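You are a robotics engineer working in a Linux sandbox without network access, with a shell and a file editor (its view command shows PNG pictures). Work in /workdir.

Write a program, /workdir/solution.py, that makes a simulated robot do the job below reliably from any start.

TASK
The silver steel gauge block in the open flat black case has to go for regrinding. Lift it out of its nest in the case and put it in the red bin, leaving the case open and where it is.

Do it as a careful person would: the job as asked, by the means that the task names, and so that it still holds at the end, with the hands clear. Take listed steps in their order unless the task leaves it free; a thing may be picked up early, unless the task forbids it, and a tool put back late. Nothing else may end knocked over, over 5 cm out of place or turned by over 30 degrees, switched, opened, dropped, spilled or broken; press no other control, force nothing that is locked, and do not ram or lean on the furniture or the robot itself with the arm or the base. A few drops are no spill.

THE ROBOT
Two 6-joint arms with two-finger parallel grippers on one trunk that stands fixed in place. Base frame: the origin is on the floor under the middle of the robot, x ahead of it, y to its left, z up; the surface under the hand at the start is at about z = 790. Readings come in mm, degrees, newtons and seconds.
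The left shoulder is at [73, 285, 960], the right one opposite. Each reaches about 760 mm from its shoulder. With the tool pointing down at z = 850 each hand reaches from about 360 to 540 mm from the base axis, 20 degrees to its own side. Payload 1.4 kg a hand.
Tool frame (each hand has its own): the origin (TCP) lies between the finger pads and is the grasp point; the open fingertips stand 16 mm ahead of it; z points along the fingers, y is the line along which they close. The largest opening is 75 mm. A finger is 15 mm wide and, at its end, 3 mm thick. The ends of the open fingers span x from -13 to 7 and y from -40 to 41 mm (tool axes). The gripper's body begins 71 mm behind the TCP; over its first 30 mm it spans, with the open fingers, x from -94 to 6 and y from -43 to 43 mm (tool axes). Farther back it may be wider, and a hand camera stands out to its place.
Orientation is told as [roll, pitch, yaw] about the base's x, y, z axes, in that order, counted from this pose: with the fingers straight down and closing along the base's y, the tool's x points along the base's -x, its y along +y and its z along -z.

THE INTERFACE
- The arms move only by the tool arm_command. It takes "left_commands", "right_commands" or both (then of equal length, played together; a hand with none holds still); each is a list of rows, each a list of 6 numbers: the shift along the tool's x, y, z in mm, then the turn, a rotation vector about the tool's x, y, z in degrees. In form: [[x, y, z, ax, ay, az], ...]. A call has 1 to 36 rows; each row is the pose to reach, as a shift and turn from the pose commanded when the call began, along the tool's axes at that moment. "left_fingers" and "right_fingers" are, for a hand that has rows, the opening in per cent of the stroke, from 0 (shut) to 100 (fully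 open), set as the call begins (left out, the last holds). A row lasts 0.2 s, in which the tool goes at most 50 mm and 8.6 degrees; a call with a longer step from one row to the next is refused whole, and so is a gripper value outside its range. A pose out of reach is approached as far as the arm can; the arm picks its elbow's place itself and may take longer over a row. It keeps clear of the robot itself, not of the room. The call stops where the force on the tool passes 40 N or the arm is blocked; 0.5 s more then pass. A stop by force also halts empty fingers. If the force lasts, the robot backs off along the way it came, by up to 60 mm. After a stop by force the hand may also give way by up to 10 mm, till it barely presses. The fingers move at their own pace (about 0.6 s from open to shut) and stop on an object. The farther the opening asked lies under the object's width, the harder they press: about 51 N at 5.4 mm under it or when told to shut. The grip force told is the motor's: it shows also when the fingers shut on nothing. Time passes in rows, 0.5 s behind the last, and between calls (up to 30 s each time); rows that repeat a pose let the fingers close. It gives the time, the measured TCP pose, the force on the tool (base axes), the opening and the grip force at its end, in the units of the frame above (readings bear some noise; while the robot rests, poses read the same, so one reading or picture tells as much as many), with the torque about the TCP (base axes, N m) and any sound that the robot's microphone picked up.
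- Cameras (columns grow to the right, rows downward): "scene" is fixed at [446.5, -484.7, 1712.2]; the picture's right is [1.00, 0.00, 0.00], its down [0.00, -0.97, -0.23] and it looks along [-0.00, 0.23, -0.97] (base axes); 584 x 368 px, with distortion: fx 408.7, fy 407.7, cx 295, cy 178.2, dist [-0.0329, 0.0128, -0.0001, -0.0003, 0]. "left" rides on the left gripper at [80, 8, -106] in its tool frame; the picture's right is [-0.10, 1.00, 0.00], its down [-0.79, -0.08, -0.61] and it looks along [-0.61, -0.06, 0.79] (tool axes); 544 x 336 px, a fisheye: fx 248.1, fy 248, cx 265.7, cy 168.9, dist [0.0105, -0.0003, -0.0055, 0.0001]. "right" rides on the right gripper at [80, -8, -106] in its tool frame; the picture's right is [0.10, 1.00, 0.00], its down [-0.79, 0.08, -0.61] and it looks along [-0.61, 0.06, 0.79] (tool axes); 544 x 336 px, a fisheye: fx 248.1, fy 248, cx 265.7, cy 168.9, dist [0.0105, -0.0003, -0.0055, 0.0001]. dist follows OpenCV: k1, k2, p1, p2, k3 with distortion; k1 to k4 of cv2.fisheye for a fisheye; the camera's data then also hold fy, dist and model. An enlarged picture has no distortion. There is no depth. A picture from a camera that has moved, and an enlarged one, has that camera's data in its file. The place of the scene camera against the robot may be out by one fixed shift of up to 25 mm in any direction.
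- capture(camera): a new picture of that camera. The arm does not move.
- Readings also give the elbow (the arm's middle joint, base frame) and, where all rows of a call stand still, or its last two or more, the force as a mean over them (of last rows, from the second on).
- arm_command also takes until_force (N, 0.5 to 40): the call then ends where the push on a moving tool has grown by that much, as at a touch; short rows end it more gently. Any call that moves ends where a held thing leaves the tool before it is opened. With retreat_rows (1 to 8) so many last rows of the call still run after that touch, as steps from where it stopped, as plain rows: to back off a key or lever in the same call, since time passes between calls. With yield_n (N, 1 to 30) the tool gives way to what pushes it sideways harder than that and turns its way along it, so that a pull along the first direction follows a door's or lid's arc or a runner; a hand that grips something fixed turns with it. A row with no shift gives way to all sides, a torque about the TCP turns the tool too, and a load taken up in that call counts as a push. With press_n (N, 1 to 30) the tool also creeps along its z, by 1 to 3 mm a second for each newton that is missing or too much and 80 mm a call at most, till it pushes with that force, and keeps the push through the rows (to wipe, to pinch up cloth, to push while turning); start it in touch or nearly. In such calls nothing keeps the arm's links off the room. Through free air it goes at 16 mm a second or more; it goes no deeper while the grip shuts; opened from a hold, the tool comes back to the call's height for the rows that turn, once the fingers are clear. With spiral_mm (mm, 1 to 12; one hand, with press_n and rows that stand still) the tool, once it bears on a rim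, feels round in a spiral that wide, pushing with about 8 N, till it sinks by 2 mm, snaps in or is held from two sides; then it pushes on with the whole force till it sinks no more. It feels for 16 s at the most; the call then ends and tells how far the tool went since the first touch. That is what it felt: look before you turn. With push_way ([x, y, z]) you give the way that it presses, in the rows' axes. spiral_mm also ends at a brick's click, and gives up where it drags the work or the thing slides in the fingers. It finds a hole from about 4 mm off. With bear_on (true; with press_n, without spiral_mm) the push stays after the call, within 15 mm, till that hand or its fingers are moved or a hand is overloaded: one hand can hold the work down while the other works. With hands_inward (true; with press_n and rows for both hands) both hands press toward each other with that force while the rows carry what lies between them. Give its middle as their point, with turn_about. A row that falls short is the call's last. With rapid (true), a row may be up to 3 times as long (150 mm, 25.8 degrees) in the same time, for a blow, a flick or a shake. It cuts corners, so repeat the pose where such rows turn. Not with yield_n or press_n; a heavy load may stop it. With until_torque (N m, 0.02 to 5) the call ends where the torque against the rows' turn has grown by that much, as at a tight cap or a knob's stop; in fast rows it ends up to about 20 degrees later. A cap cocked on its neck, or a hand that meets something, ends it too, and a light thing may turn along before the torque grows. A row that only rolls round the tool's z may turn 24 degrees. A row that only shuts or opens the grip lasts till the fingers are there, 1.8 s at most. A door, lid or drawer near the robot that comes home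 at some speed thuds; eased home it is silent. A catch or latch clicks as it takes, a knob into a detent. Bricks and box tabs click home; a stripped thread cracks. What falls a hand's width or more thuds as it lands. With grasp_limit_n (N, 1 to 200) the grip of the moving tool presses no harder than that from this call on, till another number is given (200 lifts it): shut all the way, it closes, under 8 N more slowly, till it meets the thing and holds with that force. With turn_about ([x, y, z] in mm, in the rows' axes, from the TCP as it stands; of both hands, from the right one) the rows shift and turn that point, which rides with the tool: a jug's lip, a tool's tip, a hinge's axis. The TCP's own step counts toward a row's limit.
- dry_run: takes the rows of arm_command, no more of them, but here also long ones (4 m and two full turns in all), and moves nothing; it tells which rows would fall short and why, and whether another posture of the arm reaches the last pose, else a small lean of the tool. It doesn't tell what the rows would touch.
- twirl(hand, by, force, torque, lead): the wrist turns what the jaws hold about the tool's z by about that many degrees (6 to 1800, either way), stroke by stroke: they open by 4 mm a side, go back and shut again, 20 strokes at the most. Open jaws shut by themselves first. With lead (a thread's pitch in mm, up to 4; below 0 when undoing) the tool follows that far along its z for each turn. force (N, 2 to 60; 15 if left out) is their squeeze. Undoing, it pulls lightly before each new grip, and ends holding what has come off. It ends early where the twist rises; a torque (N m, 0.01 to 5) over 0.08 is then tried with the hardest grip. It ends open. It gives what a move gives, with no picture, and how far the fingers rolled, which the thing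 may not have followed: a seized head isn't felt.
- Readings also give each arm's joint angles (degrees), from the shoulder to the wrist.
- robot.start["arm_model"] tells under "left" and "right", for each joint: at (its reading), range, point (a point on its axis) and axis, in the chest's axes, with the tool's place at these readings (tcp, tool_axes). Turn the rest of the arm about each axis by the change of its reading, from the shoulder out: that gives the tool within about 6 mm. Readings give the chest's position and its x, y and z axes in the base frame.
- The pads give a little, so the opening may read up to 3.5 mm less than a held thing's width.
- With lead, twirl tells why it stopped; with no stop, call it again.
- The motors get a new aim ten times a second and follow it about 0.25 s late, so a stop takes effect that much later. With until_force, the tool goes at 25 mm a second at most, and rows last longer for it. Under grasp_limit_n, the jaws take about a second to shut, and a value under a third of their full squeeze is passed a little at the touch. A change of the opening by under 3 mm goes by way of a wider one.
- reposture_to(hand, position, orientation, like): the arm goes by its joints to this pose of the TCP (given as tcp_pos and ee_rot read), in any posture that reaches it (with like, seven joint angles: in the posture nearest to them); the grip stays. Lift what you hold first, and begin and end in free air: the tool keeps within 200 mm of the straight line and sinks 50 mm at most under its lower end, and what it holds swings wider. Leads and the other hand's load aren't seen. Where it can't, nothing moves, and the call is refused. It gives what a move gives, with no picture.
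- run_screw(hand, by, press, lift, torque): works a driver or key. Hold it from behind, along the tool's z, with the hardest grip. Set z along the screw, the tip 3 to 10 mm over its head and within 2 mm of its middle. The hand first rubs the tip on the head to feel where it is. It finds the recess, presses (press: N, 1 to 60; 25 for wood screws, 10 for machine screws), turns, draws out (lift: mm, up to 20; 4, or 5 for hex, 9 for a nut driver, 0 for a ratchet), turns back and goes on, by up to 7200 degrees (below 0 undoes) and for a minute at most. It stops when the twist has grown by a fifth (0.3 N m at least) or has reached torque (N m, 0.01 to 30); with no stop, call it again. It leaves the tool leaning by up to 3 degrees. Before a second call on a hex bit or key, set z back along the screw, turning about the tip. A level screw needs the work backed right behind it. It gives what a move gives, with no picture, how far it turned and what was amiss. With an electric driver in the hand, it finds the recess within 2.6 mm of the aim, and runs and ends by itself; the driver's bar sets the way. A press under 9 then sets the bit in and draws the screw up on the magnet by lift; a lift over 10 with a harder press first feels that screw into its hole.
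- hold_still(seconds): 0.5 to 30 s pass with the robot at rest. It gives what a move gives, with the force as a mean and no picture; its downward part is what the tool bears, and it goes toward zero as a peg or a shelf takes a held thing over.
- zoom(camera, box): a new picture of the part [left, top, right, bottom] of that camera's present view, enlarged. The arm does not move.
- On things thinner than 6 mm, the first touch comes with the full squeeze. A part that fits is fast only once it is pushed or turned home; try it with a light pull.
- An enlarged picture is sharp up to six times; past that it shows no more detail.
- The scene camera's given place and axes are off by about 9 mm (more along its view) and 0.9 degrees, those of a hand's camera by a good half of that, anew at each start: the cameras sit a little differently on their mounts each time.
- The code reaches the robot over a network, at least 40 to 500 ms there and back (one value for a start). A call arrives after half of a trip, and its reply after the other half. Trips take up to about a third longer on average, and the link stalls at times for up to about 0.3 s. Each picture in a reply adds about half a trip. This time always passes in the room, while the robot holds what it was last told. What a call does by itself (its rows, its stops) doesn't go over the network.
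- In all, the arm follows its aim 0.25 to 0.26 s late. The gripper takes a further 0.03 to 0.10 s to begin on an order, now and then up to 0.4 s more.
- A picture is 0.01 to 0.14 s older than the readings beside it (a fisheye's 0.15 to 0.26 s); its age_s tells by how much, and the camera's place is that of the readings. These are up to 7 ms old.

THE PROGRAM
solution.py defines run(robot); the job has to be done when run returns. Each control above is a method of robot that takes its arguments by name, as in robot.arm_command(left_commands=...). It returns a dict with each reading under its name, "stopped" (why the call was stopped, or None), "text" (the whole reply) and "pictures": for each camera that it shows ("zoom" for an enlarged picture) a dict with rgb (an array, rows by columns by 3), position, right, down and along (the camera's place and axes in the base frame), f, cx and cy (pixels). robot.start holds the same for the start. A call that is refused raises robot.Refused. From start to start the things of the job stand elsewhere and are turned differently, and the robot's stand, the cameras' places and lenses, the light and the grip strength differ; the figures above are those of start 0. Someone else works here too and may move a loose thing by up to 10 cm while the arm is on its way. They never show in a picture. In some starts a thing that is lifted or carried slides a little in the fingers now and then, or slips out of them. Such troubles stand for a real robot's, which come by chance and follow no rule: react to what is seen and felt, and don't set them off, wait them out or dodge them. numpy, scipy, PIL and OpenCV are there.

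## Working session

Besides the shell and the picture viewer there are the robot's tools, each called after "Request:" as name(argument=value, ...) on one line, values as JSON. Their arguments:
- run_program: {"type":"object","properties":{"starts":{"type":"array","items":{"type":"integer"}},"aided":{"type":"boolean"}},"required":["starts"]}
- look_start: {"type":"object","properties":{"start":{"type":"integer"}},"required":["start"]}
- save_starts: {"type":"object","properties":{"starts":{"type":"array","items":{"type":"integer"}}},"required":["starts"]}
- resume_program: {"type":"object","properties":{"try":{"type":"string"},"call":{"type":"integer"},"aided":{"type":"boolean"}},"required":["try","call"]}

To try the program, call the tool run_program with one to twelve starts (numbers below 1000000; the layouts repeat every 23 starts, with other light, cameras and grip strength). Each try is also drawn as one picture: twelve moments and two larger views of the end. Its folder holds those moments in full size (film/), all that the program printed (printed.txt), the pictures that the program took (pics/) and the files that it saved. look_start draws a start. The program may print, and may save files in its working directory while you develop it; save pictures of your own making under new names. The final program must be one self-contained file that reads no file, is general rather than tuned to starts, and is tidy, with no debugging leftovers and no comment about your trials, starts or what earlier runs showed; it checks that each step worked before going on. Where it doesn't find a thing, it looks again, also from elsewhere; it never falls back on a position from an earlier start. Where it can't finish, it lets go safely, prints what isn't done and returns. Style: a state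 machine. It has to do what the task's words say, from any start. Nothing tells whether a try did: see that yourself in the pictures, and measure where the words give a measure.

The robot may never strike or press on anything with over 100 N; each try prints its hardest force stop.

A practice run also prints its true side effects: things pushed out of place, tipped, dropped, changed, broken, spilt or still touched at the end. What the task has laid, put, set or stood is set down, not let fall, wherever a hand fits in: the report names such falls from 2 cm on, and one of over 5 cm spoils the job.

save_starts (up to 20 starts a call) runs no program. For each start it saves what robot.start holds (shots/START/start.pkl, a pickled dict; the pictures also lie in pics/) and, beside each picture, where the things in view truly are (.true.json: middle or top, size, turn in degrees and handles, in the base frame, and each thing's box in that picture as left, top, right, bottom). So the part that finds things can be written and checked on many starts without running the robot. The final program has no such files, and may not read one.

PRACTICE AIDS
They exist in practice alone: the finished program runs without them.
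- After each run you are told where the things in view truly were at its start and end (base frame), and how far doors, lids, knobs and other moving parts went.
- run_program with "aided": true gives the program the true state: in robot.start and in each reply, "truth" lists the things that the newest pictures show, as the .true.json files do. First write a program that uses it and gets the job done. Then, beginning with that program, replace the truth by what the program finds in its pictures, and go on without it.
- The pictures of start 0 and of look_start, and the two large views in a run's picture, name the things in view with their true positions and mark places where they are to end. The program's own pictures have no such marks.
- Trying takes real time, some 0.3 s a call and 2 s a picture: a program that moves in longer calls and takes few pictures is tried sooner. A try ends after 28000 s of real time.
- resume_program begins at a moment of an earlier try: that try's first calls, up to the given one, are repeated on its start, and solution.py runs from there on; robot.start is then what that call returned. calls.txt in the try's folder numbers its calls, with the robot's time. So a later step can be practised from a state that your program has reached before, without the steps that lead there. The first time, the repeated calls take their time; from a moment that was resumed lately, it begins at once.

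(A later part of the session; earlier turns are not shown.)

Request:
run_program(starts=[2,3,4,6,7,8,9,10], aided=true)

```text
start 2: the program ran to its end; ended at 65 s after 58 calls; force stops 0; side effects: none; picture: runs/008_start2/film.png
truly, at the start (base frame, mm): gauge block middle [600.0, -168.0, 798.0], turned -90.0 degrees; rework bin top [516.0, -450.0, 794.0], turned -159.0 degrees; rework bin middle [516.0, -450.0, 852.0], turned -159.0 degrees; gauge case middle [600.0, -130.0, 796.0], turned -90.0 degrees
truly, at the end (base frame, mm): gauge block middle [506.0, -437.0, 798.0], turned -157.0 degrees; rework bin top [516.0, -450.0, 794.0], turned -159.0 degrees; rework bin middle [516.0, -450.0, 852.0], turned -159.0 degrees; gauge case middle [600.0, -131.0, 796.0], turned -90.0 degrees; gauge case lid middle [662.0, -131.0, 846.0], turned to 110.0 degrees (shut 0.0, open 110.0)
truly, parts that move: gauge case lid turns from 0 (shut) to 110 (open) degrees: 110 at the start, 110 to 110 on the way, 110 at the end; bit case lid turns from 0 (shut) to 110 (open) degrees: -0 at the start, -0 to -0 on the way, -0 at the end
 0.0 s  clear_left_arm
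   0.0 s  survey
   0.0 s  view_bin
   bin [ 493.2 -441.   778.1] [  -8.9    2.5 -156.2] 0.96 176 mount True [-2.8 -0.8 12.5  0.  -0.2 -0.1]
   3.2 s  view_block
   case [ 586.4 -138.8  775.2] [-1.2  4.5  2.6] 0.96 132
   block [ 588.7 -175.3  789.3] 1.0 [ 0.   0.3  0.4 -0.  -0.1 -0.5]
   6.8 s  approach
   grasp 10 7.2 [ 585. -175.  798.   26.   -6.    9.]
   case [ 589.5 -144.9  775.9] 0.93 82 [ 3.2 -6.1  0.7 -0.4  0.8 -0.5]
   block [ 590.9 -181.4  790.9] 1.0 [-0.9 -0.1  0.7 -0.  -0.2 -0.3]
   case [ 592.  -142.1  776. ] 0.99 89 [ 2.5  2.8  0.2 -0.2  0.5 -0.2]
   block [ 592.9 -178.8  791.7] 0.98 [-0.4 -0.2  0.4 -0.  -0.2  0.3]
   case [ 595.7 -138.6  776.9] 0.98 103 [ 3.7  3.5  0.9 -0.2 -0.3 -0.4]
   block [ 596.7 -175.6  792.4] 1.0 [ 0.5 -0.4 -0.3 -0.1 -0.1  0.5]
   case [ 599.3 -136.3  778.2] 0.99 92 [ 3.7  2.3  1.2 -0.3 -0.3 -0.3]
   block [ 600.  -173.7  793.4] 1.0 [-0.1 -0.4 -0.5  0.   0.1  0.3]
  20.0 s  grip
   case [ 599.6 -133.1  779.2] 0.98 84 [ 0.3  3.2  1.  -0.3 -0.   0. ]
   block [ 601.1 -171.2  794.6] 1.0 [ 0.8 -0.8 -0.   0.1  0.   0.2]
   near [1.1 0.7 3.9] [ 4.3 -3.   3.6]
   case [ 599.8 -133.8  779.3] 0.98 92 [ 0.3 -0.7  0.2  0.2 -0.1  0.1]
   block [ 600.7 -171.3  794.3] 1.0 [-0.7  0.7 -0.2  0.   0.1 -0.1]
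   near [ 0.2  1.  -1.1] [-0.7 -0.8 -1.2]
   down [ -1.6  -1.3 -11.6  -0.2   0.8   0. ] [2.1, 0.3, 0.3]
   at [ 0.4 -0.5 -0.1] [-11.7, -4.3, 1.8]
      TRUTH gauge block ([601.0, -167.0, 798.0], -90.0, 0)
      TRUTH gauge case ([600.0, -131.0, 796.0], -90.0, 0)
   gap 18.7
  33.6 s  lift
      TRUTH gauge block ([595.0, -168.0, 805.0], -90.0, 2)
  37.8 s  view_bin
   bin [ 513.1 -451.   788.4] [  -7.2    2.1 -156.7] 0.82 103 mount True [-2.8 -0.8 12.5  0.  -0.2 -0.1]
  41.1 s  enter_bin
   release 4 23.7 [ 510. -433.  815.    7.  -13.   49.]
   bin (array([-12. ,   2.2,  -5.4,   0.7,  -0.5,  -0.6]), 1.0, 80)
   bin (array([ 2.6,  4.6, -1.9,  0. ,  0.3,  0.2]), 1.0, 65)
   bin (array([-0.2, -1.5,  1. ,  0. ,  0.3,  0.2]), 0.98, 41)
      TRUTH gauge block ([499.0, -430.0, 803.0], -158.0, 16)
      TRUTH gauge block ([504.0, -434.0, 803.0], -158.0, 16)
      TRUTH gauge block ([505.0, -435.0, 803.0], -158.0, 16)
   at [-3.5  1.3 -2.7] [0.5, 1.0, 2.0]
  54.0 s  release
      TRUTH gauge block ([506.0, -437.0, 798.0], -157.0, 0)
  57.9 s  verify
   spots [(1.02, array([-13.,  -2.,  -6.])), (0.13, array([12., 59., -7.])), (0.12, array([ 8., 38., -7.]))]
  61.4 s  finish
done: the gauge block lies in the red bin

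start 3: the program ran to its end; ended at 60 s after 55 calls; force stops 0; side effects: none; picture: runs/008_start3/film.png
truly, at the start (base frame, mm): gauge block middle [600.0, -118.0, 798.0], turned -90.0 degrees; rework bin top [560.0, -332.0, 794.0], turned 27.0 degrees; rework bin middle [560.0, -332.0, 852.0], turned 27.0 degrees; gauge case middle [600.0, -80.0, 796.0], turned -90.0 degrees; gauge case lid middle [662.0, -80.0, 846.0], turned to 110.0 degrees (shut 0.0, open 110.0)
truly, at the end (base frame, mm): gauge block middle [593.0, -386.0, 798.0], turned -153.0 degrees; rework bin top [560.0, -332.0, 794.0], turned 28.0 degrees; rework bin middle [560.0, -332.0, 852.0], turned 28.0 degrees; gauge case middle [600.0, -81.0, 796.0], turned -90.0 degrees
truly, parts that move: gauge case lid turns from 0 (shut) to 110 (open) degrees: 110 at the start, 110 to 110 on the way, 110 at the end; bit case lid turns from 0 (shut) to 110 (open) degrees: -0 at the start, -0 to -0 on the way, -0 at the end
   0.0 s  clear_left_arm
   0.0 s  survey
   0.0 s  view_bin
   bin [ 552.4 -334.5  785.9] [-0.3  2.2 28.1] 0.93 139 mount True [-2.6  2.  12.4 -0.1 -0.1  0.1]
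   3.9 s  view_block
   case [598.  -81.1 782.2] [-0.5  0.3 -0.1] 0.93 112
   block [ 597.6 -118.3  796.1] 1.0 [-0.5  0.6  0.5  0.1 -0.1  0.1]
   6.8 s  approach
   grasp 11 7.0 [ 594. -118.  804.   30.  -10.   16.]
   case [599.9 -82.  783.4] 0.92 81 [ 1.9 -0.9  1.3  0.4  0.8  0.7]
   block [ 598.8 -119.2  797.9] 1.0 [-1.2  0.1  0.9 -0.  -0.2 -0.7]
   case [600.6 -83.8 784.2] 1.0 89 [ 0.8 -1.8  0.8 -0.2  0.7 -0.3]
   block [ 599.6 -121.1  798.9] 1.0 [-0.  -0.2  0.1 -0.  -0.2  0. ]
   case [601.7 -83.  784.8] 1.0 95 [ 1.   0.8  0.6 -0.2 -0.1 -0.4]
   block [ 600.3 -120.3  799.6] 1.0 [-0.  -0.1 -0.1 -0.  -0.2  0.5]
   case [602.7 -81.7 785.7] 0.97 96 [ 1.   1.2  0.8 -0.3 -0.6 -0.4]
   block [ 601.3 -119.4  799.7] 1.0 [ 0.4 -0.4 -1.   0.1  0.2  0.3]
  18.6 s  grip
   case [602.4 -80.4 786.8] 0.97 85 [-0.3  1.4  1.1 -0.2 -0.1 -0.1]
   block [ 600.8 -118.2  800.7] 1.0 [-0.1 -0.3 -0.2  0.1  0.1  0.3]
   near [0.8 1.1 3.3] [ 2.5 -2.2  3.7]
   down [-1.9 -0.7 -9.6 -0.4  1.   0.1] [2.4, 0.6, 0.6]
   at [-0.  -0.   0.1] [-4.7, -2.1, 2.9]
      TRUTH gauge block ([600.0, -119.0, 798.0], -90.0, 0)
      TRUTH gauge case ([600.0, -81.0, 796.0], -90.0, 0)
   gap 18.7
  29.3 s  lift
      TRUTH gauge block ([594.0, -121.0, 806.0], -90.0, 2)
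  33.3 s  view_bin
   bin [ 552.9 -334.4  786.3] [-0.4  1.9 27.8] 0.96 238 mount True [-2.6  2.  12.4 -0.1 -0.1  0.1]
  36.3 s  enter_bin
   release 10 17.5 [ 586. -385.  809.   19.  -22.   50.]
   bin (array([ 3. , -0.4, -0.5,  0.2,  0. , -0.8]), 1.0, 88)
   bin (array([1.2, 3.2, 0.6, 0.2, 0. , 0.2]), 0.99, 81)
   bin (array([ 0. ,  1.4, -0.7, -0. , -0.1,  0.5]), 1.0, 32)
      TRUTH gauge block ([589.0, -386.0, 800.0], -153.0, 5)
      TRUTH rework bin ([560.0, -332.0, 852.0], 28.0, 0)
      TRUTH gauge block ([592.0, -386.0, 800.0], -153.0, 4)
      TRUTH gauge block ([593.0, -386.0, 800.0], -153.0, 4)
   at [-2.2  1.3 -4.7] [-6.2, -0.2, 3.5]
  48.8 s  release
      TRUTH gauge block ([593.0, -386.0, 798.0], -153.0, 0)
  53.3 s  verify
   spots [(0.72, array([-4., -3., -6.])), (0.13, array([-10., -41.,  -5.])), (0.13, array([-25., -81.,  -4.]))]
  56.8 s  finish
done: the gauge block lies in the red bin

start 4: the program ran to its end; ended at 78 s after 75 calls; force stops 0; side effects: none; picture: runs/008_start4/film.png
truly, at the start (base frame, mm): gauge block middle [550.0, -118.0, 798.0], turned -90.0 degrees; rework bin top [442.0, -361.0, 794.0], turned 92.0 degrees; rework bin middle [442.0, -361.0, 852.0], turned 92.0 degrees; gauge case middle [550.0, -80.0, 796.0], turned -90.0 degrees; gauge case lid middle [612.0, -80.0, 846.0], turned to 110.0 degrees (shut 0.0, open 110.0); bit case middle [647.0, -79.0, 813.0], turned -86.0 degrees; bit case lid middle [651.0, -79.0, 805.0], turned to -0.0 degrees (shut 0.0, open 110.0)
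truly, at the end (base frame, mm): gauge block middle [417.0, -363.0, 798.0], turned -88.0 degrees; rework bin top [442.0, -361.0, 794.0], turned 92.0 degrees; rework bin middle [442.0, -361.0, 852.0], turned 92.0 degrees; gauge case middle [550.0, -80.0, 796.0], turned -90.0 degrees; gauge case lid middle [612.0, -80.0, 846.0], turned to 110.0 degrees (shut 0.0, open 110.0)
truly, parts that move: gauge case lid turns from 0 (shut) to 110 (open) degrees: 110 at the start, 110 to 110 on the way, 110 at the end; bit case lid turns from 0 (shut) to 110 (open) degrees: -0 at the start, -0 to -0 on the way, -0 at the end
.4 -0.  -0.1 -0.8]
   case [553.9 -84.8 787.6] 0.99 89 [ 0.5  0.2  0.3  0.   0.3 -0.3]
   block [ 552.9 -121.5  803.7] 1.0 [-0.2 -0.1  0.5 -0.  -0.2 -0. ]
   case [553.5 -83.4 787.4] 1.0 94 [-0.4  1.5 -0.2 -0.3  0.1 -0.4]
   block [ 552.1 -120.2  803.7] 1.0 [-0.1 -0.2  0.  -0.  -0.1  0.3]
      TRUTH gauge block ([569.0, -71.0, 798.0], -86.0, 0)
   case [552.8 -80.4 787.5] 0.98 88 [-0.6  3.   0.   0.  -0.4 -0.1]
  24.4 s  view_block
   case [550.  -86.6 783.3] [-3.  -0.5  1.5] 0.95 105
   block [568.2 -75.3 796.3] 0.98 [ 0.9 -0.3  0.4  0.1 -0.  -7.1]
  26.8 s  approach
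   grasp 13 9.0 [556. -76. 804.  37. -13.  12.]
   case [555.6 -83.9 789.4] 0.91 69 [ 5.6  2.7  6.1  0.6 -0.9 -0.9]
   block [573.5 -73.5 803. ] 1.0 [-0.3 -0.5  0.2  0.  -0.3 -0.2]
   case [554.1 -82.8 790.6] 0.95 72 [-1.5  1.1  1.2  0.1  1.2  0.1]
   block [572.7 -72.2 803.5] 0.8 [ 0.5  0.2 -0.4 -0.  -0.  -0.3]
   case [554.7 -82.3 790.1] 0.95 78 [ 0.6  0.5 -0.5 -0.1 -0.2 -0.4]
   block [572.8 -71.9 803.1] 0.73 [-0.5 -0.   0.1 -0.  -0.   0.1]
   case [554.8 -80.2 790.5] 0.95 107 [ 0.1  2.1  0.4 -0.5 -1.  -0.5]
   block [571.7 -70.4 803.9] 0.95 [-1.1 -0.6  0.2  0.1 -0.   0.1]
  39.7 s  grip
   case [553.7 -77.4 790.6] 0.98 104 [-1.   2.8  0.1  0.   0.1  0.2]
   block [569.7 -67.9 804.4] 0.95 [-1.  -0.3  0.4  0.1  0.1  0.2]
   near [-0.5  1.4  1.1] [-0.5 -3.9  2.8]
   case [553.6 -76.9 791.1] 1.0 93 [-0.1  0.6  0.5  0.  -0.   0. ]
   block [569.7 -67.1 804.9] 1.0 [ 0.1  0.2  0.1  0.1 -0.   0.1]
   near [0.4 0.  2.8] [ 2.5 -0.5  2.3]
   down [-2.3 -2.2 -9.5 -0.3  0.8  0.1] [0.2, 0.2, 1.5]
   at [-0.6 -0.6 -0.8] [-0.1, 0.9, 2.1]
      TRUTH gauge block ([569.0, -70.0, 799.0], -86.0, 1)
   gap 18.8
  49.2 s  lift
      TRUTH gauge block ([563.0, -74.0, 807.0], -86.0, 3)
  53.3 s  view_bin
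   bin [ 424.3 -363.7  782.5] [ 1.1  3.3 94.3] 0.97 182 mount True [ 1.3  3.5 -2.9 -0.1 -0.1 -0. ]
  58.5 s  enter_bin
   release 6 24.1 [ 407. -363.  819.  -12.   -3.  -14.]
   bin (array([10.3, -2. ,  5.5,  0.3, -1.1, -0. ]), 0.98, 98)
   bin (array([ 2.1, -0.2,  0.3,  0.1, -0.5, -0.1]), 0.98, 52)
   bin (array([-0.3,  3.3,  0.7, -0.1, -0.4,  0.9]), 1.0, 48)
      TRUTH gauge block ([418.0, -363.0, 811.0], -88.0, 49)
      TRUTH gauge block ([417.0, -363.0, 808.0], -88.0, 49)
   at [-0.   0.5 -1.2] [-1.0, 0.4, 0.4]
  69.3 s  release
      TRUTH gauge block ([417.0, -363.0, 798.0], -88.0, 0)
  73.3 s  verify
   spots [(0.6, array([ -6., -10.,  -9.]))]
  75.3 s  finish
done: the gauge block lies in the red bin

start 6: the program ran to its end; ended at 69 s after 62 calls; force stops 0; side effects: black case piece3 was dropped, not set down; gauge block was let fall 7 cm into its place; picture: runs/008_start6/film.png
truly, at the start (base frame, mm): gauge block middle [600.0, -118.0, 798.0], turned -90.0 degrees; rework bin top [629.0, -398.0, 794.0], turned 176.0 degrees; gauge case middle [600.0, -80.0, 796.0], turned -90.0 degrees; rework bin middle [629.0, -398.0, 852.0], turned 176.0 degrees; gauge case lid middle [662.0, -80.0, 846.0], turned to 110.0 degrees (shut 0.0, open 110.0)
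truly, at the end (base frame, mm): gauge block middle [575.0, -137.0, 810.0], turned 95.0 degrees; rework bin top [629.0, -398.0, 794.0], turned 176.0 degrees; rework bin middle [629.0, -398.0, 852.0], turned 176.0 degrees; gauge case middle [600.0, -79.0, 796.0], turned -90.0 degrees
truly, parts that move: gauge case lid turns from 0 (shut) to 110 (open) degrees: 110 at the start, 108.3 to 110 on the way, 108.3 at the end; bit case lid turns from 0 (shut) to 110 (open) degrees: -0 at the start, -0 to -0 on the way, -0 at the end
   0.0 s  clear_left_arm
   2.6 s  survey
   2.6 s  view_bin
   bin [ 635.9 -404.2  795.7] [ -1.6   0.5 175.9] 0.97 155 mount True [ 2.4 -0.3  2.6  0.1 -0.2 -0.1]
   7.0 s  view_block
   case [609.3 -70.2 794.5] [ 1.6 -3.2 -0.1] 0.95 124
   block [ 608.  -107.7  806.9] 1.0 [-0.1  0.8  0.6  0.1 -0.1 -0.1]
  10.8 s  approach
   grasp 10 7.1 [ 603. -108.  815.   33.  -10.   17.]
   case [609.5 -71.5 794.7] 0.94 87 [ 0.2 -1.2  0.2  0.2  1.   0.5]
   block [ 607.7 -109.2  807.6] 1.0 [-0.9 -0.2  0.7 -0.  -0.1 -0.5]
   case [608.3 -74.5 794.7] 0.99 87 [-1.2 -3.   0.  -0.2  0.5 -0.3]
   block [ 606.2 -112.2  808.2] 1.0 [-0.3 -0.   0.3 -0.  -0.3  0.1]
   case [606.7 -75.2 794.4] 0.99 94 [-1.6 -0.7 -0.3 -0.2 -0.1 -0.3]
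   block [ 604.4 -113.1  807.7] 1.0 [ 0.  -0.2 -0.3  0.  -0.1  0.3]
   case [605.1 -76.  795. ] 0.98 94 [-1.7 -0.8  0.6 -0.3 -0.5 -0.4]
   block [ 602.4 -114.2  807.9] 1.0 [ 0.  -0.4 -0.5  0.1  0.2  0.3]
  24.0 s  grip
   case [604.6 -76.  795.1] 0.98 82 [-0.4  0.1  0.1  0.3  0.2  0.2]
   block [ 601.9 -114.   808.1] 1.0 [-0.2  0.2  0.3 -0.  -0.1 -0.1]
   near [-0.3 -0.5  1.5] [0.3 0.4 1.8]
   down [ 0.1  0.2 -0.7  0.2 -0.2 -0.1] [-0.1, 0.5, 2.1]
   at [ 0.1  0.2 -0.7] [-0.1, 0.5, 2.1]
      TRUTH gauge block ([601.0, -117.0, 798.0], -90.0, 0)
      TRUTH gauge case ([600.0, -79.0, 796.0], -90.0, 0)
   gap 18.8
  29.4 s  lift
      TRUTH gauge block ([592.0, -120.0, 804.0], -90.0, 2)
      TRUTH gauge block ([575.0, -137.0, 810.0], 95.0, 89)
      CALL 31 stopped in row 7 (right hand): the held thing left the tool; the commanded pose is now the measured one [] [586.2, -118.6, 962.9] 0.0
the block has slipped out of the fingers
  33.6 s  search
  35.5 s  view_block
   case [611.4 -72.3 794.6] [ 2.2 -4.  -0.3] 0.92 120
  37.8 s  view_block
  37.8 s  survey
  37.8 s  view_bin
   bin [ 637.8 -400.3  795. ] [ -3.1  -0.3 176. ] 0.99 170 mount True [ 2.4 -0.3  2.6  0.1 -0.2 -0.1]
  43.5 s  view_block
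   case [610.  -69.3 793.4] [ 2.1 -4.2  0.1] 0.93 115
  46.5 s  view_block
   case [610.2 -68.9 795. ] [ 1.7 -4.1 -0.1] 0.92 131
  50.4 s  view_block
   case [609.1 -68.6 794.2] [ 1.3 -3.2 -0.5] 1.0 51
  54.4 s  view_block
  54.4 s  survey
  54.4 s  view_bin
   bin [ 638.  -400.7  794.9] [ -3.2  -0.3 176. ] 0.99 164 mount True [ 2.4 -0.3  2.6  0.1 -0.2 -0.1]
  60.5 s  view_block
   case [609.7 -69.3 793.8] [ 2. -4.  0.] 0.93 110
  63.5 s  give_up
not done: no progress at the step 'view_block'

start 7: the program ran to its end; ended at 94 s after 69 calls; force stops 0; side effects: none; picture: runs/008_start7/film.png
truly, at the start (base frame, mm): gauge block middle [600.0, -168.0, 798.0], turned -90.0 degrees; rework bin top [511.0, -457.0, 794.0], turned -22.0 degrees; rework bin middle [511.0, -457.0, 852.0], turned -22.0 degrees; gauge case middle [600.0, -130.0, 796.0], turned -90.0 degrees; gauge case lid middle [662.0, -130.0, 846.0], turned to 110.0 degrees (shut 0.0, open 110.0)
truly, at the end (base frame, mm): gauge block middle [510.0, -479.0, 798.0], turned -23.0 degrees; rework bin top [511.0, -457.0, 794.0], turned -22.0 degrees; rework bin middle [511.0, -457.0, 852.0], turned -22.0 degrees; gauge case middle [600.0, -130.0, 796.0], turned -90.0 degrees; gauge case lid middle [662.0, -130.0, 846.0], turned to 110.0 degrees (shut 0.0, open 110.0)
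truly, parts that move: gauge case lid turns from 0 (shut) to 110 (open) degrees: 110 at the start, 110 to 110 on the way, 110 at the end; bit case lid turns from 0 (shut) to 110 (open) degrees: -0 at the start, -0 to -0 on the way, -0 at the end
case [ 616.5 -118.8  800.5] 0.96 88 [-2.4 -0.4  0.6  0.2  0.3  0.4]
   block [ 614.3 -156.5  813.3] 1.0 [-0.4 -0.2  0.5 -0.   0.1 -0.3]
   case [ 613.4 -120.5  800. ] 0.99 91 [-3.1 -1.7 -0.5 -0.1  0.7 -0.4]
   block [ 610.4 -158.4  813.4] 1.0 [-0.8 -0.2  0.5 -0.  -0.2  0.2]
   case [ 610.2 -121.2  799.3] 1.0 98 [-3.3 -0.7 -0.7 -0.2  0.1 -0.3]
   block [ 606.9 -159.2  812.7] 1.0 [-0.1 -0.1 -0.1 -0.  -0.2  0.5]
      TRUTH gauge block ([609.0, -107.0, 798.0], -88.0, 0)
   case [ 606.8 -122.3  798.9] 0.97 85 [-3.4 -1.1 -0.3  0.1  0.1 -0.1]
  30.7 s  view_block
   case [ 620.4 -122.8  799.7] [ 1.1 -5.6 -0.7] 0.97 110
   block [628.1 -98.7 814.4] 1.0 [ 1.1 -0.3  0.5  0.1 -0.   2. ]
  33.1 s  approach
   grasp 7 9.1 [622. -99. 822.  41. -11.  15.]
   case [ 614.9 -115.2  799. ] 0.92 72 [-5.5  7.6 -0.8  1.3  1.   0.8]
   block [622.7 -91.6 814.3] 1.0 [ 0.1 -0.3  0.3 -0.   0.  -0.2]
   case [ 611.8 -116.   798.4] 0.99 83 [-3.1 -0.8 -0.5  0.   0.4 -0.2]
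   block [619.2 -92.6 813.5] 0.8 [-0.6 -0.2 -0.3 -0.  -0.   0.3]
   case [ 608.7 -117.4  797.9] 0.99 82 [-3.1 -1.4 -0.6 -0.1 -0.2 -0.2]
   block [615.5 -94.1 813.2] 0.8 [-0.5 -0.1  0.3 -0.  -0.  -0.1]
   case [ 605.2 -118.4  798.3] 0.93 99 [-3.4 -1.   0.4 -0.4 -0.6 -0.3]
   block [611.5 -95.3 813.7] 0.76 [-0.5 -0.2  0.2 -0.  -0.  -0.1]
  49.5 s  grip
   case [ 604.7 -118.9  798.8] 1.0 97 [-0.6 -0.5  0.5  0.2 -0.   0.1]
   block [610.1 -95.8 814.5] 0.97 [-0.8  0.   0.2 -0.  -0.1  0.2]
   near [-1.   0.2  3. ] [0.7 0.2 4.5]
   down [-0.1  0.3 -2.4 -0.3  0.3  0.1] [1.1, 0.4, 1.8]
   at [-0.1  0.3 -2.4] [1.1, 0.4, 1.8]
      TRUTH gauge block ([609.0, -106.0, 798.0], -88.0, 0)
   gap 18.6
  56.4 s  lift
      TRUTH gauge block ([600.0, -109.0, 802.0], -88.0, 2)
  60.4 s  view_bin
   bin [ 525.5 -473.5  796.9] [ -1.1  -3.2 -22. ] 0.99 162 mount True [ 5.6  2.7 -6.6 -0.2 -0.1  0.1]
  64.8 s  enter_bin
   release 6 23.5 [ 520. -489.  828.    6.   10.  -90.]
   bin (array([-4.4, -0.4, -1.2, -0.5, -0.1, -0.4]), 0.99, 69)
   bin (array([-2.6,  2. , -0.2, -0.1, -0.2, -0.1]), 0.99, 67)
   bin (array([-2.7,  1.2, -2.2,  0.1, -0.2, -0.4]), 0.96, 75)
      TRUTH gauge block ([511.0, -481.0, 812.0], -23.0, 28)
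      TRUTH gauge block ([509.0, -480.0, 805.0], -23.0, 28)
   at [0.1 0.2 0.8] [-3.3, 1.6, 2.0]
  79.4 s  release
      TRUTH gauge block ([510.0, -479.0, 798.0], -23.0, 0)
  84.0 s  verify
   spots [(0.63, array([13., -6., -4.])), (0.14, array([-51.,   5.,  -9.]))]
  89.4 s  finish
done: the gauge block lies in the red bin

start 8: the program ran to its end; ended at 70 s after 44 calls; force stops 0; side effects: none; picture: runs/008_start8/film.png
truly, at the start (base frame, mm): gauge block middle [550.0, -118.0, 798.0], turned -90.0 degrees; rework bin top [490.0, -344.0, 794.0], turned -50.0 degrees; rework bin middle [490.0, -344.0, 852.0], turned -50.0 degrees; gauge case middle [550.0, -80.0, 796.0], turned -90.0 degrees; gauge case lid middle [612.0, -80.0, 846.0], turned to 110.0 degrees (shut 0.0, open 110.0); bit case middle [647.0, -79.0, 813.0], turned -86.0 degrees; bit case lid middle [651.0, -79.0, 805.0], turned to -0.0 degrees (shut 0.0, open 110.0)
truly, at the end (base frame, mm): gauge block middle [477.0, -352.0, 798.0], turned 55.0 degrees; rework bin top [490.0, -344.0, 794.0], turned -50.0 degrees; rework bin middle [490.0, -344.0, 852.0], turned -50.0 degrees; gauge case middle [550.0, -83.0, 796.0], turned -90.0 degrees; gauge case lid middle [612.0, -83.0, 846.0], turned to 110.0 degrees (shut 0.0, open 110.0)
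truly, parts that move: gauge case lid turns from 0 (shut) to 110 (open) degrees: 110 at the start, 110 to 110 on the way, 110 at the end; bit case lid turns from 0 (shut) to 110 (open) degrees: -0 at the start, -0 to -0 on the way, -0 at the end
   0.0 s  clear_left_arm
   2.7 s  survey
   2.7 s  view_bin
   bin [ 488.8 -342.5  789.9] [  1.    0.4 -50.2] 0.98 154 mount True [-4.9  1.1 15.3 -0.1 -0.1  0.1]
   6.7 s  view_block
   case [551.6 -74.1 787.7] [ 1.4 -1.4  0.1] 0.94 136
   block [ 550.5 -111.4  800.4] 1.0 [-0.2  0.9  0.6  0.1 -0.1  0. ]
  10.6 s  approach
   grasp 10 7.2 [ 546. -112.  809.   31.  -10.   19.]
   case [554.6 -75.1 788. ] 0.84 76 [ 2.9 -1.   0.3  0.4 -0.   0.9]
   block [ 553.2 -112.8  800.9] 1.0 [-0.9 -0.3  0.5 -0.   0.  -0.5]
   case [554.  -77.3 788.3] 0.99 85 [-0.6 -2.2  0.3 -0.1  1.3 -0.4]
   block [ 552.5 -115.1  802.3] 1.0 [-0.2 -0.2  1.  -0.  -0.2  0. ]
   case [553.8 -78.6 788.2] 0.96 82 [-0.1 -1.3 -0.1 -0.3  0.2 -0.4]
   block [ 551.6 -116.5  802.5] 1.0 [-0.6 -0.2  0.  -0.  -0.2  0.4]
   case [553.  -78.8 788.5] 0.94 91 [-0.8 -0.2  0.3 -0.3 -0.5 -0.5]
   block [ 550.4 -117.   802.3] 1.0 [ 0.1 -0.4 -0.6  0.   0.1  0.4]
  28.8 s  grip
   case [552.7 -78.8 788.9] 0.91 83 [-0.2 -0.   0.4 -0.1  0.2 -0. ]
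   block [ 550.4 -117.1  802.4] 1.0 [ 0.2 -0.1 -0.4  0.  -0.1  0.1]
   near [ 0.2 -0.4  0.2] [0.4 0.5 0.2]
   down [-0.4  0.3 -1.  -0.  -0.   0.1] [1.4, 1.4, 2.4]
   at [-0.4  0.3 -1. ] [1.4, 1.4, 2.4]
      TRUTH gauge block ([550.0, -117.0, 798.0], -89.0, 0)
      TRUTH gauge case ([550.0, -83.0, 796.0], -90.0, 0)
   gap 18.7
  36.9 s  lift
      TRUTH gauge block ([543.0, -120.0, 808.0], -89.0, 2)
  41.4 s  view_bin
   bin [ 494.2 -340.1  785.7] [  2.8  -2.2 -50.1] 0.93 211 mount True [-4.9  1.1 15.3 -0.1 -0.1  0.1]
  45.6 s  enter_bin
   release 4 24.1 [ 486. -347.  812.   14.   13.  -44.]
   bin (array([ 0.2, -0.5,  2.8, -1.1,  1.4,  0.5]), 0.99, 73)
   bin (array([-1.9, -2. , -0.9, -0.2,  0.4, -0.4]), 0.94, 64)
      TRUTH gauge block ([477.0, -352.0, 798.0], 55.0, 180)
      CALL 39 stopped in row 1 (right hand): the held thing left the tool; the commanded pose is now the measured one [] [484.9, -349.2, 865.0] 0.0
the block has slipped out of the fingers
  57.0 s  search
  59.2 s  view_block
   case [556.1 -80.6 789.4] [-0.2 -1.1 -0.7] 0.82 107
   block [ 479.9 -351.8  798.9] 1.0 [1.  0.9 1.1 0.7 0.1 1.6]
  63.5 s  approach
   grasp 420 -44.7 [ 467. -370.  806.   22.   39.  -57.]
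  63.5 s  give_up
not done: the hand cannot get at the block where it lies

start 9: the program ran to its end; ended at 87 s after 68 calls; force stops 0; side effects: none; picture: runs/008_start9/film.png
truly, at the start (base frame, mm): gauge block middle [600.0, -118.0, 798.0], turned -90.0 degrees; rework bin top [558.0, -457.0, 794.0], turned 171.0 degrees; rework bin middle [558.0, -457.0, 852.0], turned 171.0 degrees
truly, at the end (base frame, mm): gauge block middle [571.0, -444.0, 798.0], turned 172.0 degrees; rework bin top [558.0, -457.0, 794.0], turned 171.0 degrees; rework bin middle [558.0, -457.0, 852.0], turned 171.0 degrees; gauge case middle [601.0, -78.0, 796.0], turned -90.0 degrees
truly, parts that move: gauge case lid turns from 0 (shut) to 110 (open) degrees: 110 at the start, 109.5 to 110 on the way, 109.6 at the end; bit case lid turns from 0 (shut) to 110 (open) degrees: -0 at the start, -0 to -0 on the way, -0 at the end
se [607.  -82.  789.1] 0.9 88 [ 1.2 -1.5  2.2  1.   0.2  0.8]
   block [ 605.9 -118.8  804.5] 1.0 [-1.1  0.6  0.8 -0.  -0.2 -1.5]
   case [606.9 -82.9 789.1] 0.99 89 [-0.1 -0.9 -0.   0.1  0.5 -0.5]
   block [ 605.  -119.8  805.4] 1.0 [-0.7 -0.2  1.  -0.  -0.2  0.1]
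   case [605.  -81.2 789.2] 0.96 91 [-1.9  1.7  0.1 -0.3  0.1 -0.4]
   block [ 602.9 -118.3  805.7] 1.0 [ 0.  -0.3 -0.  -0.  -0.1  0.4]
      TRUTH gauge block ([614.0, -71.0, 798.0], -96.0, 0)
   case [603.2 -79.1 789.7] 0.95 82 [-1.8  2.   0.5  0.1 -0.1 -0.1]
  26.3 s  view_block
   case [605.8 -81.1 787.4] [-1.9 -2.5  1.7] 0.99 111
   block [618.1 -70.3 801. ] 0.98 [ 2.5 -0.3  0.5  0.1 -0.1  6.2]
  28.6 s  approach
   grasp 10 9.0 [611. -70. 809.  38. -18.  20.]
   case [606.5 -82.4 791.7] 0.92 65 [ 0.7 -1.3  4.3  0.8  0.8  0.5]
   block [619.6 -71.4 805.3] 1.0 [ 0.7  0.2  0.1 -0.   0.  -1.2]
   case [606.4 -83.1 791.7] 0.91 69 [-0.1 -0.7 -0.  -0.4  0.3 -1. ]
   block [618.7 -72.6 805.6] 0.8 [-1.  -0.3  0.4 -0.  -0.   0.9]
   case [605.7 -81.2 792.2] 0.9 79 [-0.7  1.9  0.6 -0.   0.  -0.4]
   block [617.2 -70.9 806.1] 0.83 [-0.9 -0.1 -0.1 -0.1 -0.   0.1]
   case [604.4 -78.8 792.8] 0.92 95 [-1.4  2.4  0.5 -0.6 -0.5 -0.4]
   block [614.5 -69.  807.2] 0.94 [-1.3 -0.5  0.6  0.  -0.   0.4]
  43.9 s  grip
   case [603.9 -77.8 792.7] 0.94 100 [-0.5  1.  -0.1  0.  -0.1  0.1]
   block [613.8 -67.9 807. ] 0.92 [-0.2  0.  -0.1 -0.   0.1 -0. ]
   near [-1.8  0.3 -2.5] [-3.8 -1.2 -0.3]
   down [-1.8  0.1 -1.3 -0.1 -0.1  0.1] [-1.7, -0.2, 2.3]
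   at [-1.8  0.1 -1.3] [-1.7, -0.2, 2.3]
      TRUTH gauge block ([615.0, -73.0, 798.0], -97.0, 0)
      TRUTH gauge case ([601.0, -78.0, 796.0], -90.0, 0)
   gap 18.9
  50.5 s  lift
      TRUTH gauge block ([608.0, -76.0, 808.0], -97.0, 2)
  54.8 s  view_bin
   bin [ 558.3 -467.5  790.4] [  1.7   3.7 173. ] 0.99 156 mount True [-0.1 -0.1  3.4 -0.2 -0.1  0.1]
  59.4 s  enter_bin
   release 7 22.3 [ 567. -449.  818.    8.  -16.   79.]
   bin (array([-3.6,  0.6,  0.8, -0.4, -0.2, -0.8]), 1.0, 67)
   bin (array([-0.2, -0. , -0.5,  0. ,  0. , -0. ]), 0.93, 54)
   bin (array([ 1.9, -0.3, -0.1,  0.3, -0.2, -0.1]), 0.76, 34)
      TRUTH gauge block ([570.0, -446.0, 808.0], 171.0, 25)
      TRUTH gauge block ([569.0, -446.0, 806.0], 171.0, 25)
   at [ 0.  -0.4 -0.8] [-4.3, 0.9, 0.5]
  72.9 s  release
      TRUTH gauge block ([571.0, -444.0, 798.0], 172.0, 0)
  77.3 s  verify
   spots [(0.63, array([ 4., -6., -7.]))]
  82.4 s  finish
done: the gauge block lies in the red bin

start 10: the program ran to its end; ended at 59 s after 49 calls; force stops 0; side effects: none; picture: runs/008_start10/film.png
truly, at the start (base frame, mm): gauge block middle [550.0, -118.0, 798.0], turned -90.0 degrees; rework bin top [456.0, -418.0, 794.0], turned 146.0 degrees; rework bin middle [456.0, -418.0, 852.0], turned 146.0 degrees; gauge case middle [550.0, -80.0, 796.0], turned -90.0 degrees; gauge case lid middle [612.0, -80.0, 846.0], turned to 110.0 degrees (shut 0.0, open 110.0); bit case middle [647.0, -79.0, 813.0], turned -86.0 degrees; bit case lid middle [651.0, -79.0, 805.0], turned to -0.0 degrees (shut 0.0, open 110.0)
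truly, at the end (base frame, mm): gauge block middle [467.0, -404.0, 798.0], turned 145.0 degrees; rework bin top [456.0, -418.0, 794.0], turned 146.0 degrees; rework bin middle [456.0, -418.0, 852.0], turned 146.0 degrees; gauge case middle [550.0, -81.0, 796.0], turned -90.0 degrees; gauge case lid middle [612.0, -81.0, 846.0], turned to 110.0 degrees (shut 0.0, open 110.0)
truly, parts that move: gauge case lid turns from 0 (shut) to 110 (open) degrees: 110 at the start, 110 to 110 on the way, 110 at the end; bit case lid turns from 0 (shut) to 110 (open) degrees: -0 at the start, -0 to -0 on the way, -0 at the end
   0.0 s  clear_left_arm
   2.6 s  survey
   2.6 s  view_bin
   bin [ 443.2 -417.6  785.1] [  4.4   1.4 144.8] 0.98 168 mount True [-4.1 -6.3  7.4 -0.1 -0.1  0.1]
   5.6 s  view_block
   case [545.2 -87.4 780.2] [-1.7  2.2 -0.7] 0.95 115
   block [ 544.5 -124.4  795.2] 1.0 [ 0.5  0.6  0.7  0.1 -0.2  0.4]
   8.8 s  approach
   grasp 10 6.9 [ 541. -124.  804.   27.  -11.   17.]
   case [548.4 -85.7 781. ] 0.92 86 [3.2 1.7 0.8 0.8 0.2 0.5]
   block [ 546.7 -122.7  796. ] 1.0 [-1.3  0.2  0.6 -0.  -0.2 -0.7]
   case [550.3 -86.8 781.6] 0.99 87 [ 1.9 -1.   0.6  0.1  0.4 -0.2]
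   block [ 548.9 -124.   796.7] 1.0 [ 0.3 -0.2  0.1 -0.  -0.2 -0. ]
   case [551.  -85.8 781.4] 1.0 92 [ 0.7  1.  -0.3 -0.2 -0.1 -0.3]
   block [ 549.7 -123.1  796.4] 1.0 [ 0.3 -0.1 -0.1 -0.  -0.2  0.2]
   case [552.3 -84.4 782.4] 0.96 81 [ 1.4  1.5  1.  -0.1 -0.4 -0.3]
   block [ 550.8 -121.8  797.1] 1.0 [ 0.  -0.2 -0.4  0.   0.2  0.3]
  20.0 s  grip
   case [552.6 -83.8 782.9] 0.99 93 [ 0.3  0.5  0.5 -0.4 -0.3 -0.2]
   block [ 550.8 -121.2  797.2] 1.0 [-0.  -0.  -0.6  0.   0.2  0.2]
   near [ 0.2 -0.1  1. ] [ 0.7 -0.6  0.9]
   down [-0.7 -0.8 -1.8 -0.3 -0.1 -0.1] [-0.1, 0.7, 1.8]
   at [-0.7 -0.8 -1.8] [-0.1, 0.7, 1.8]
      TRUTH gauge block ([550.0, -117.0, 799.0], -90.0, 0)
      TRUTH gauge case ([550.0, -81.0, 796.0], -90.0, 0)
   gap 18.8
  24.5 s  lift
      TRUTH gauge block ([543.0, -120.0, 803.0], -90.0, 2)
  28.2 s  view_bin
   bin [ 444.5 -413.4  784.2] [  4.5   0.3 145. ] 0.87 142 mount True [-4.1 -6.3  7.4 -0.1 -0.1  0.1]
  32.6 s  enter_bin
   release 6 24.1 [ 459. -397.  813.   -3.   -2.  111.]
   bin (array([ 1.4, -0.6,  3.6, -1. ,  0.6, -0.4]), 1.0, 61)
   bin (array([ 1. , -0.8, -0.6,  0.2,  0. ,  0. ]), 1.0, 52)
   bin (array([ 2.7, -1.9, -0.5,  0.6, -0.3,  0.1]), 0.89, 42)
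      TRUTH gauge block ([465.0, -402.0, 808.0], 145.0, 29)
      TRUTH gauge block ([467.0, -402.0, 806.0], 145.0, 29)
   at [-1.1  0.4 -1.4] [-1.2, 0.5, 0.5]
  46.0 s  release
      TRUTH gauge block ([467.0, -404.0, 798.0], 145.0, 0)
  49.8 s  verify
   spots [(0.47, array([-7., -2., -7.]))]
  55.7 s  finish
done: the gauge block lies in the red bin
```

View /workdir/runs/008_start6/film.png

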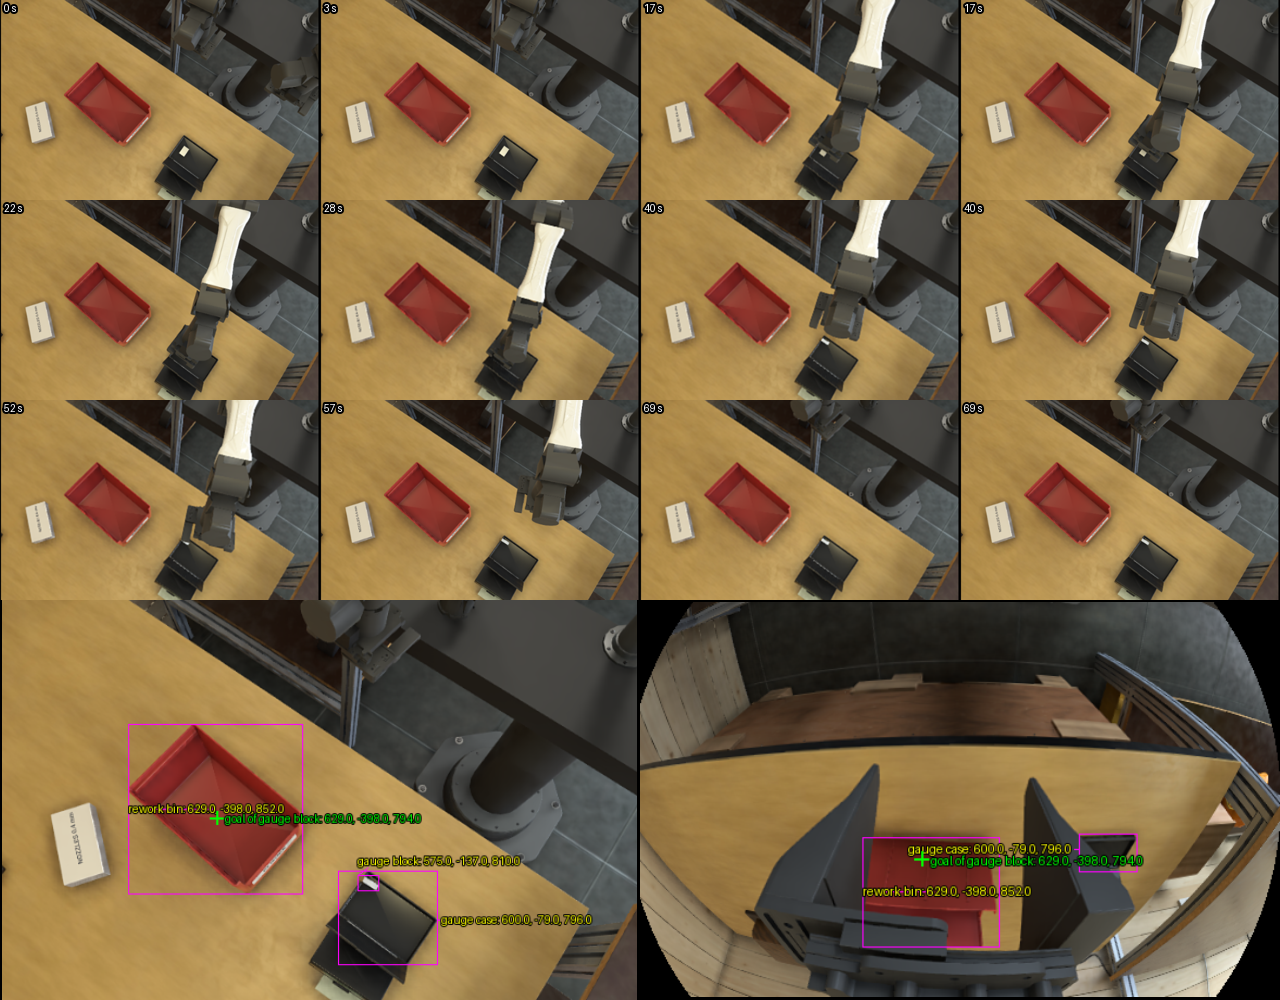

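```bash
cd /workdir && cat > dev/showlog.py <<'EOF'
import pickle,sys,numpy as np
np.set_printoptions(suppress=True,legacy='1.25')
L=pickle.load(open(sys.argv[1]+'/log.pkl','rb'))
a,b=int(sys.argv[2]),int(sys.argv[3])
for i,(n,k,r) in enumerate(L):
    if a<=i<=b:
        kk={x:(len(v) if 'commands' in x else v) for x,v in k.items()}
        blk=[(t.get('centre'),t.get('yaw'),t.get('tilt')) for t in r.get('truth') or [] if t['name']=='gauge block']
        print(i,n,kk,r.get('time'),r.get('right_tcp_pos'),r.get('right_ee_rot'),'F',r.get('right_force'),'gap',r.get('right_finger_gap'),r.get('right_gripper_force'),blk,r.get('stopped') or '')
        if len(sys.argv)>4: print(r['text'])
EOF
python3 dev/showlog.py runs/008_start6 24 34; python3 dev/showlog.py runs/008_start6 31 31 t;  python3 dev/showlog.py runs/008_start8 26 44; python3 dev/showlog.py runs/008_start8 39 39 t
```

```text
24 arm_command {'right_commands': 2} 25.5 [597.2, -114.4, 838.5] [1.7, -33.8, -1.3] F [0.2, -0.3, 1.5] gap 34.4 0.0 [([600.0, -118.0, 798.0], -90.0, 0)] 
25 capture {'camera': 'right'} None None None F None gap None None [([600.0, -118.0, 798.0], -90.0, 0)] 
26 zoom {'camera': 'right', 'box': [214, 70, 320, 176]} None None None F None gap None None [([600.0, -118.0, 798.0], -90.0, 0)] 
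27 arm_command {'right_commands': 5} 27.6 [597.4, -114.4, 816.9] [1.7, -33.7, -1.2] F [-0.1, 0.5, 2.1] gap 34.4 0.1 [([600.0, -118.0, 798.0], -90.0, 0)] 
28 capture {'camera': 'right'} None None None F None gap None None [([600.0, -118.0, 798.0], -90.0, 0)] 
29 arm_command {'right_commands': 4, 'right_fingers': 0.0} 29.4 [598.4, -114.0, 816.9] [1.8, -34.1, -1.4] F [-0.6, 0.8, 2.4] gap 18.8 51.1 [([601.0, -117.0, 798.0], -90.0, 0)] 
30 arm_command {'right_commands': 6} 31.3 [590.6, -116.3, 824.3] [1.0, -32.2, -0.8] F [0.0, 0.6, -2.8] gap 18.8 51.1 [([592.0, -120.0, 804.0], -90.0, 2)] 
31 arm_command {'right_commands': 7} 33.6 [586.2, -118.6, 962.9] [2.0, -34.3, -1.4] F [-0.1, 0.1, -0.8] gap 0.0 35.2 [([575.0, -137.0, 810.0], 95.0, 89)] stopped in row 7 (right hand): the held thing left the tool; the commanded pose is now the measured one
32 arm_command {'right_commands': 4, 'right_fingers': 100.0} 35.5 [586.2, -118.4, 963.0] [2.0, -34.3, -1.4] F [0.5, 0.7, 0.6] gap 74.8 0.2 [([575.0, -137.0, 810.0], 95.0, 89)] 
33 arm_command {'right_commands': 8} 37.8 [510.0, -147.4, 969.9] [-0.3, -15.8, 18.3] F [8.0, 2.3, 2.5] gap 74.8 0.1 [([575.0, -137.0, 810.0], 95.0, 89)] 
34 capture {'camera': 'right'} None None None F None gap None None [([575.0, -137.0, 810.0], 95.0, 89)] 
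31 arm_command {'right_commands': 7} 33.6 [586.2, -118.6, 962.9] [2.0, -34.3, -1.4] F [-0.1, 0.1, -0.8] gap 0.0 35.2 [([575.0, -137.0, 810.0], 95.0, 89)] stopped in row 7 (right hand): the held thing left the tool; the commanded pose is now the measured one
time: 33.6
left_tcp_pos: [290.4, 269.9, 998.0]
left_ee_rot: [0.6, -0.4, -0.1]
left_force: [0.7, 0.9, -0.1]
left_ft_torque: [0.02, 0.01, -0.02]
left_finger_gap: 75.2
left_gripper_force: 0.0
left_joint angles: [6.6, 0.6, 0.0, 99.8, 79.3, 90.6, 6.6]
left_elbow: [83.0, 297.0, 1223.9]
right_tcp_pos: [586.2, -118.6, 962.9]
right_ee_rot: [2.0, -34.3, -1.4]
right_force: [-0.1, 0.1, -0.8]
right_ft_torque: [-0.02, 0.01, 0.0]
right_finger_gap: 0.0
right_gripper_force: 35.2
right_joint angles: [20.7, 46.9, 0.0, 46.2, 53.9, 100.3, 18.4]
right_elbow: [258.8, -224.9, 1140.0]
right joints allow a turn about the tool's z of: [100.0, -140.0]
chest position: [0.0, 0.0, 960.0]
chest axes: [[1.0, 0.0, 0.0], [0.0, 1.0, 0.0], [0.0, 0.0, 1.0]]
stopped in row 7 (right hand): the held thing left the tool; the commanded pose is now the measured one
26 zoom {'camera': 'right', 'box': [208, 64, 324, 180]} None None None F None gap None None [([550.0, -118.0, 798.0], -90.0, 0)] 
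27 arm_command {'right_commands': 6} 34.5 [546.8, -117.6, 811.7] [1.3, -31.5, -0.5] F [1.4, 1.4, 2.4] gap 34.9 0.0 [([550.0, -118.0, 798.0], -90.0, 0)] 
28 capture {'camera': 'right'} None None None F None gap None None [([550.0, -118.0, 798.0], -90.0, 0)] 
29 arm_command {'right_commands': 4, 'right_fingers': 0.0} 36.9 [547.1, -117.3, 811.7] [1.4, -31.6, -0.6] F [-0.3, 0.6, 2.8] gap 18.7 57.1 [([550.0, -117.0, 798.0], -89.0, 0)] 
30 arm_command {'right_commands': 6} 39.0 [540.3, -118.9, 822.7] [0.6, -29.9, 0.0] F [1.5, 1.1, -3.0] gap 18.7 57.1 [([543.0, -120.0, 808.0], -89.0, 2)] 
31 arm_command {'right_commands': 8} 41.4 [544.4, -118.1, 957.5] [0.7, -30.2, -0.1] F [-6.0, -2.2, -4.5] gap 18.7 56.6 [([547.0, -118.0, 944.0], -89.0, 2)] 
32 arm_command {'right_commands': 16} 45.6 [398.4, -402.3, 997.6] [0.4, -4.0, -25.6] F [-5.5, 2.6, -1.8] gap 18.7 56.5 [([396.0, -401.0, 984.0], -115.0, 28)] 
33 capture {'camera': 'right'} None None None F None gap None None [([396.0, -401.0, 984.0], -115.0, 28)] 
34 arm_command {'right_commands': 16} 51.3 [477.2, -353.7, 962.6] [-1.8, -18.7, 39.3] F [-0.7, 0.2, 0.9] gap 18.7 56.9 [([477.0, -354.0, 949.0], -51.0, 14)] 
35 capture {'camera': 'right'} None None None F None gap None None [([477.0, -354.0, 949.0], -51.0, 14)] 
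36 arm_command {'right_commands': 4} 53.5 [483.6, -348.3, 926.4] [-1.9, -17.4, 40.4] F [-0.5, 0.5, 0.6] gap 18.7 57.0 [([484.0, -349.0, 913.0], -50.0, 15)] 
37 capture {'camera': 'right'} None None None F None gap None None [([484.0, -348.0, 913.0], -50.0, 15)] 
38 arm_command {'right_commands': 5} 55.9 [485.1, -349.1, 864.6] [-1.7, -17.2, 40.3] F [0.4, -0.3, 1.6] gap 0.0 44.2 [([477.0, -352.0, 798.0], 55.0, 180)] 
39 arm_command {'right_commands': 7} 57.0 [484.9, -349.2, 865.0] [-1.6, -17.2, 40.3] F [0.1, -0.8, -0.5] gap 0.0 44.1 [([477.0, -352.0, 798.0], 55.0, 180)] stopped in row 1 (right hand): the held thing left the tool; the commanded pose is now the measured one
40 arm_command {'right_commands': 4, 'right_fingers': 100.0} 59.2 [484.9, -349.4, 864.9] [-1.6, -17.2, 40.3] F [0.5, -0.7, -1.1] gap 74.9 0.1 [([477.0, -352.0, 798.0], 55.0, 180)] 
41 arm_command {'right_commands': 17} 63.5 [457.8, -354.3, 976.7] [-0.4, -5.4, -7.3] F [-2.2, 0.3, -0.3] gap 74.9 0.2 [([477.0, -352.0, 798.0], 55.0, 180)] 
42 capture {'camera': 'right'} None None None F None gap None None [([477.0, -352.0, 798.0], 55.0, 180)] 
43 zoom {'camera': 'right', 'box': [229, 35, 309, 115]} None None None F None gap None None [([477.0, -352.0, 798.0], 55.0, 180)] 
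44 arm_command {'right_commands': 9} 69.4 [293.5, -330.6, 997.5] [-0.1, -5.2, -7.5] F [2.7, -0.6, 1.4] gap 74.9 0.1 [([477.0, -352.0, 798.0], 55.0, 180)] 
39 arm_command {'right_commands': 7} 57.0 [484.9, -349.2, 865.0] [-1.6, -17.2, 40.3] F [0.1, -0.8, -0.5] gap 0.0 44.1 [([477.0, -352.0, 798.0], 55.0, 180)] stopped in row 1 (right hand): the held thing left the tool; the commanded pose is now the measured one
time: 57.0
left_tcp_pos: [290.8, 269.5, 999.1]
left_ee_rot: [0.4, -0.5, 0.0]
left_force: [-0.1, -0.1, -0.3]
left_ft_torque: [0.02, -0.03, -0.02]
left_finger_gap: 74.9
left_gripper_force: 0.0
left_joint angles: [6.6, 0.6, 0.0, 99.6, 79.3, 90.5, 6.6]
left_elbow: [82.9, 296.8, 1224.2]
right_tcp_pos: [484.9, -349.2, 865.0]
right_ee_rot: [-1.6, -17.2, 40.3]
right_force: [0.1, -0.8, -0.5]
right_ft_torque: [-0.04, 0.03, 0.03]
right_finger_gap: 0.0
right_gripper_force: 44.1
right_joint angles: [-6.9, 32.4, 0.0, 88.4, 46.1, 78.6, -45.6]
right_elbow: [220.0, -318.9, 1183.0]
right joints allow a turn about the tool's z of: [170.0, -70.0]
chest position: [-0.0, -0.1, 960.0]
chest axes: [[1.0, 0.0, 0.0], [0.0, 1.0, 0.0], [0.0, 0.0, 1.0]]
stopped in row 1 (right hand): the held thing left the tool; the commanded pose is now the measured one
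```

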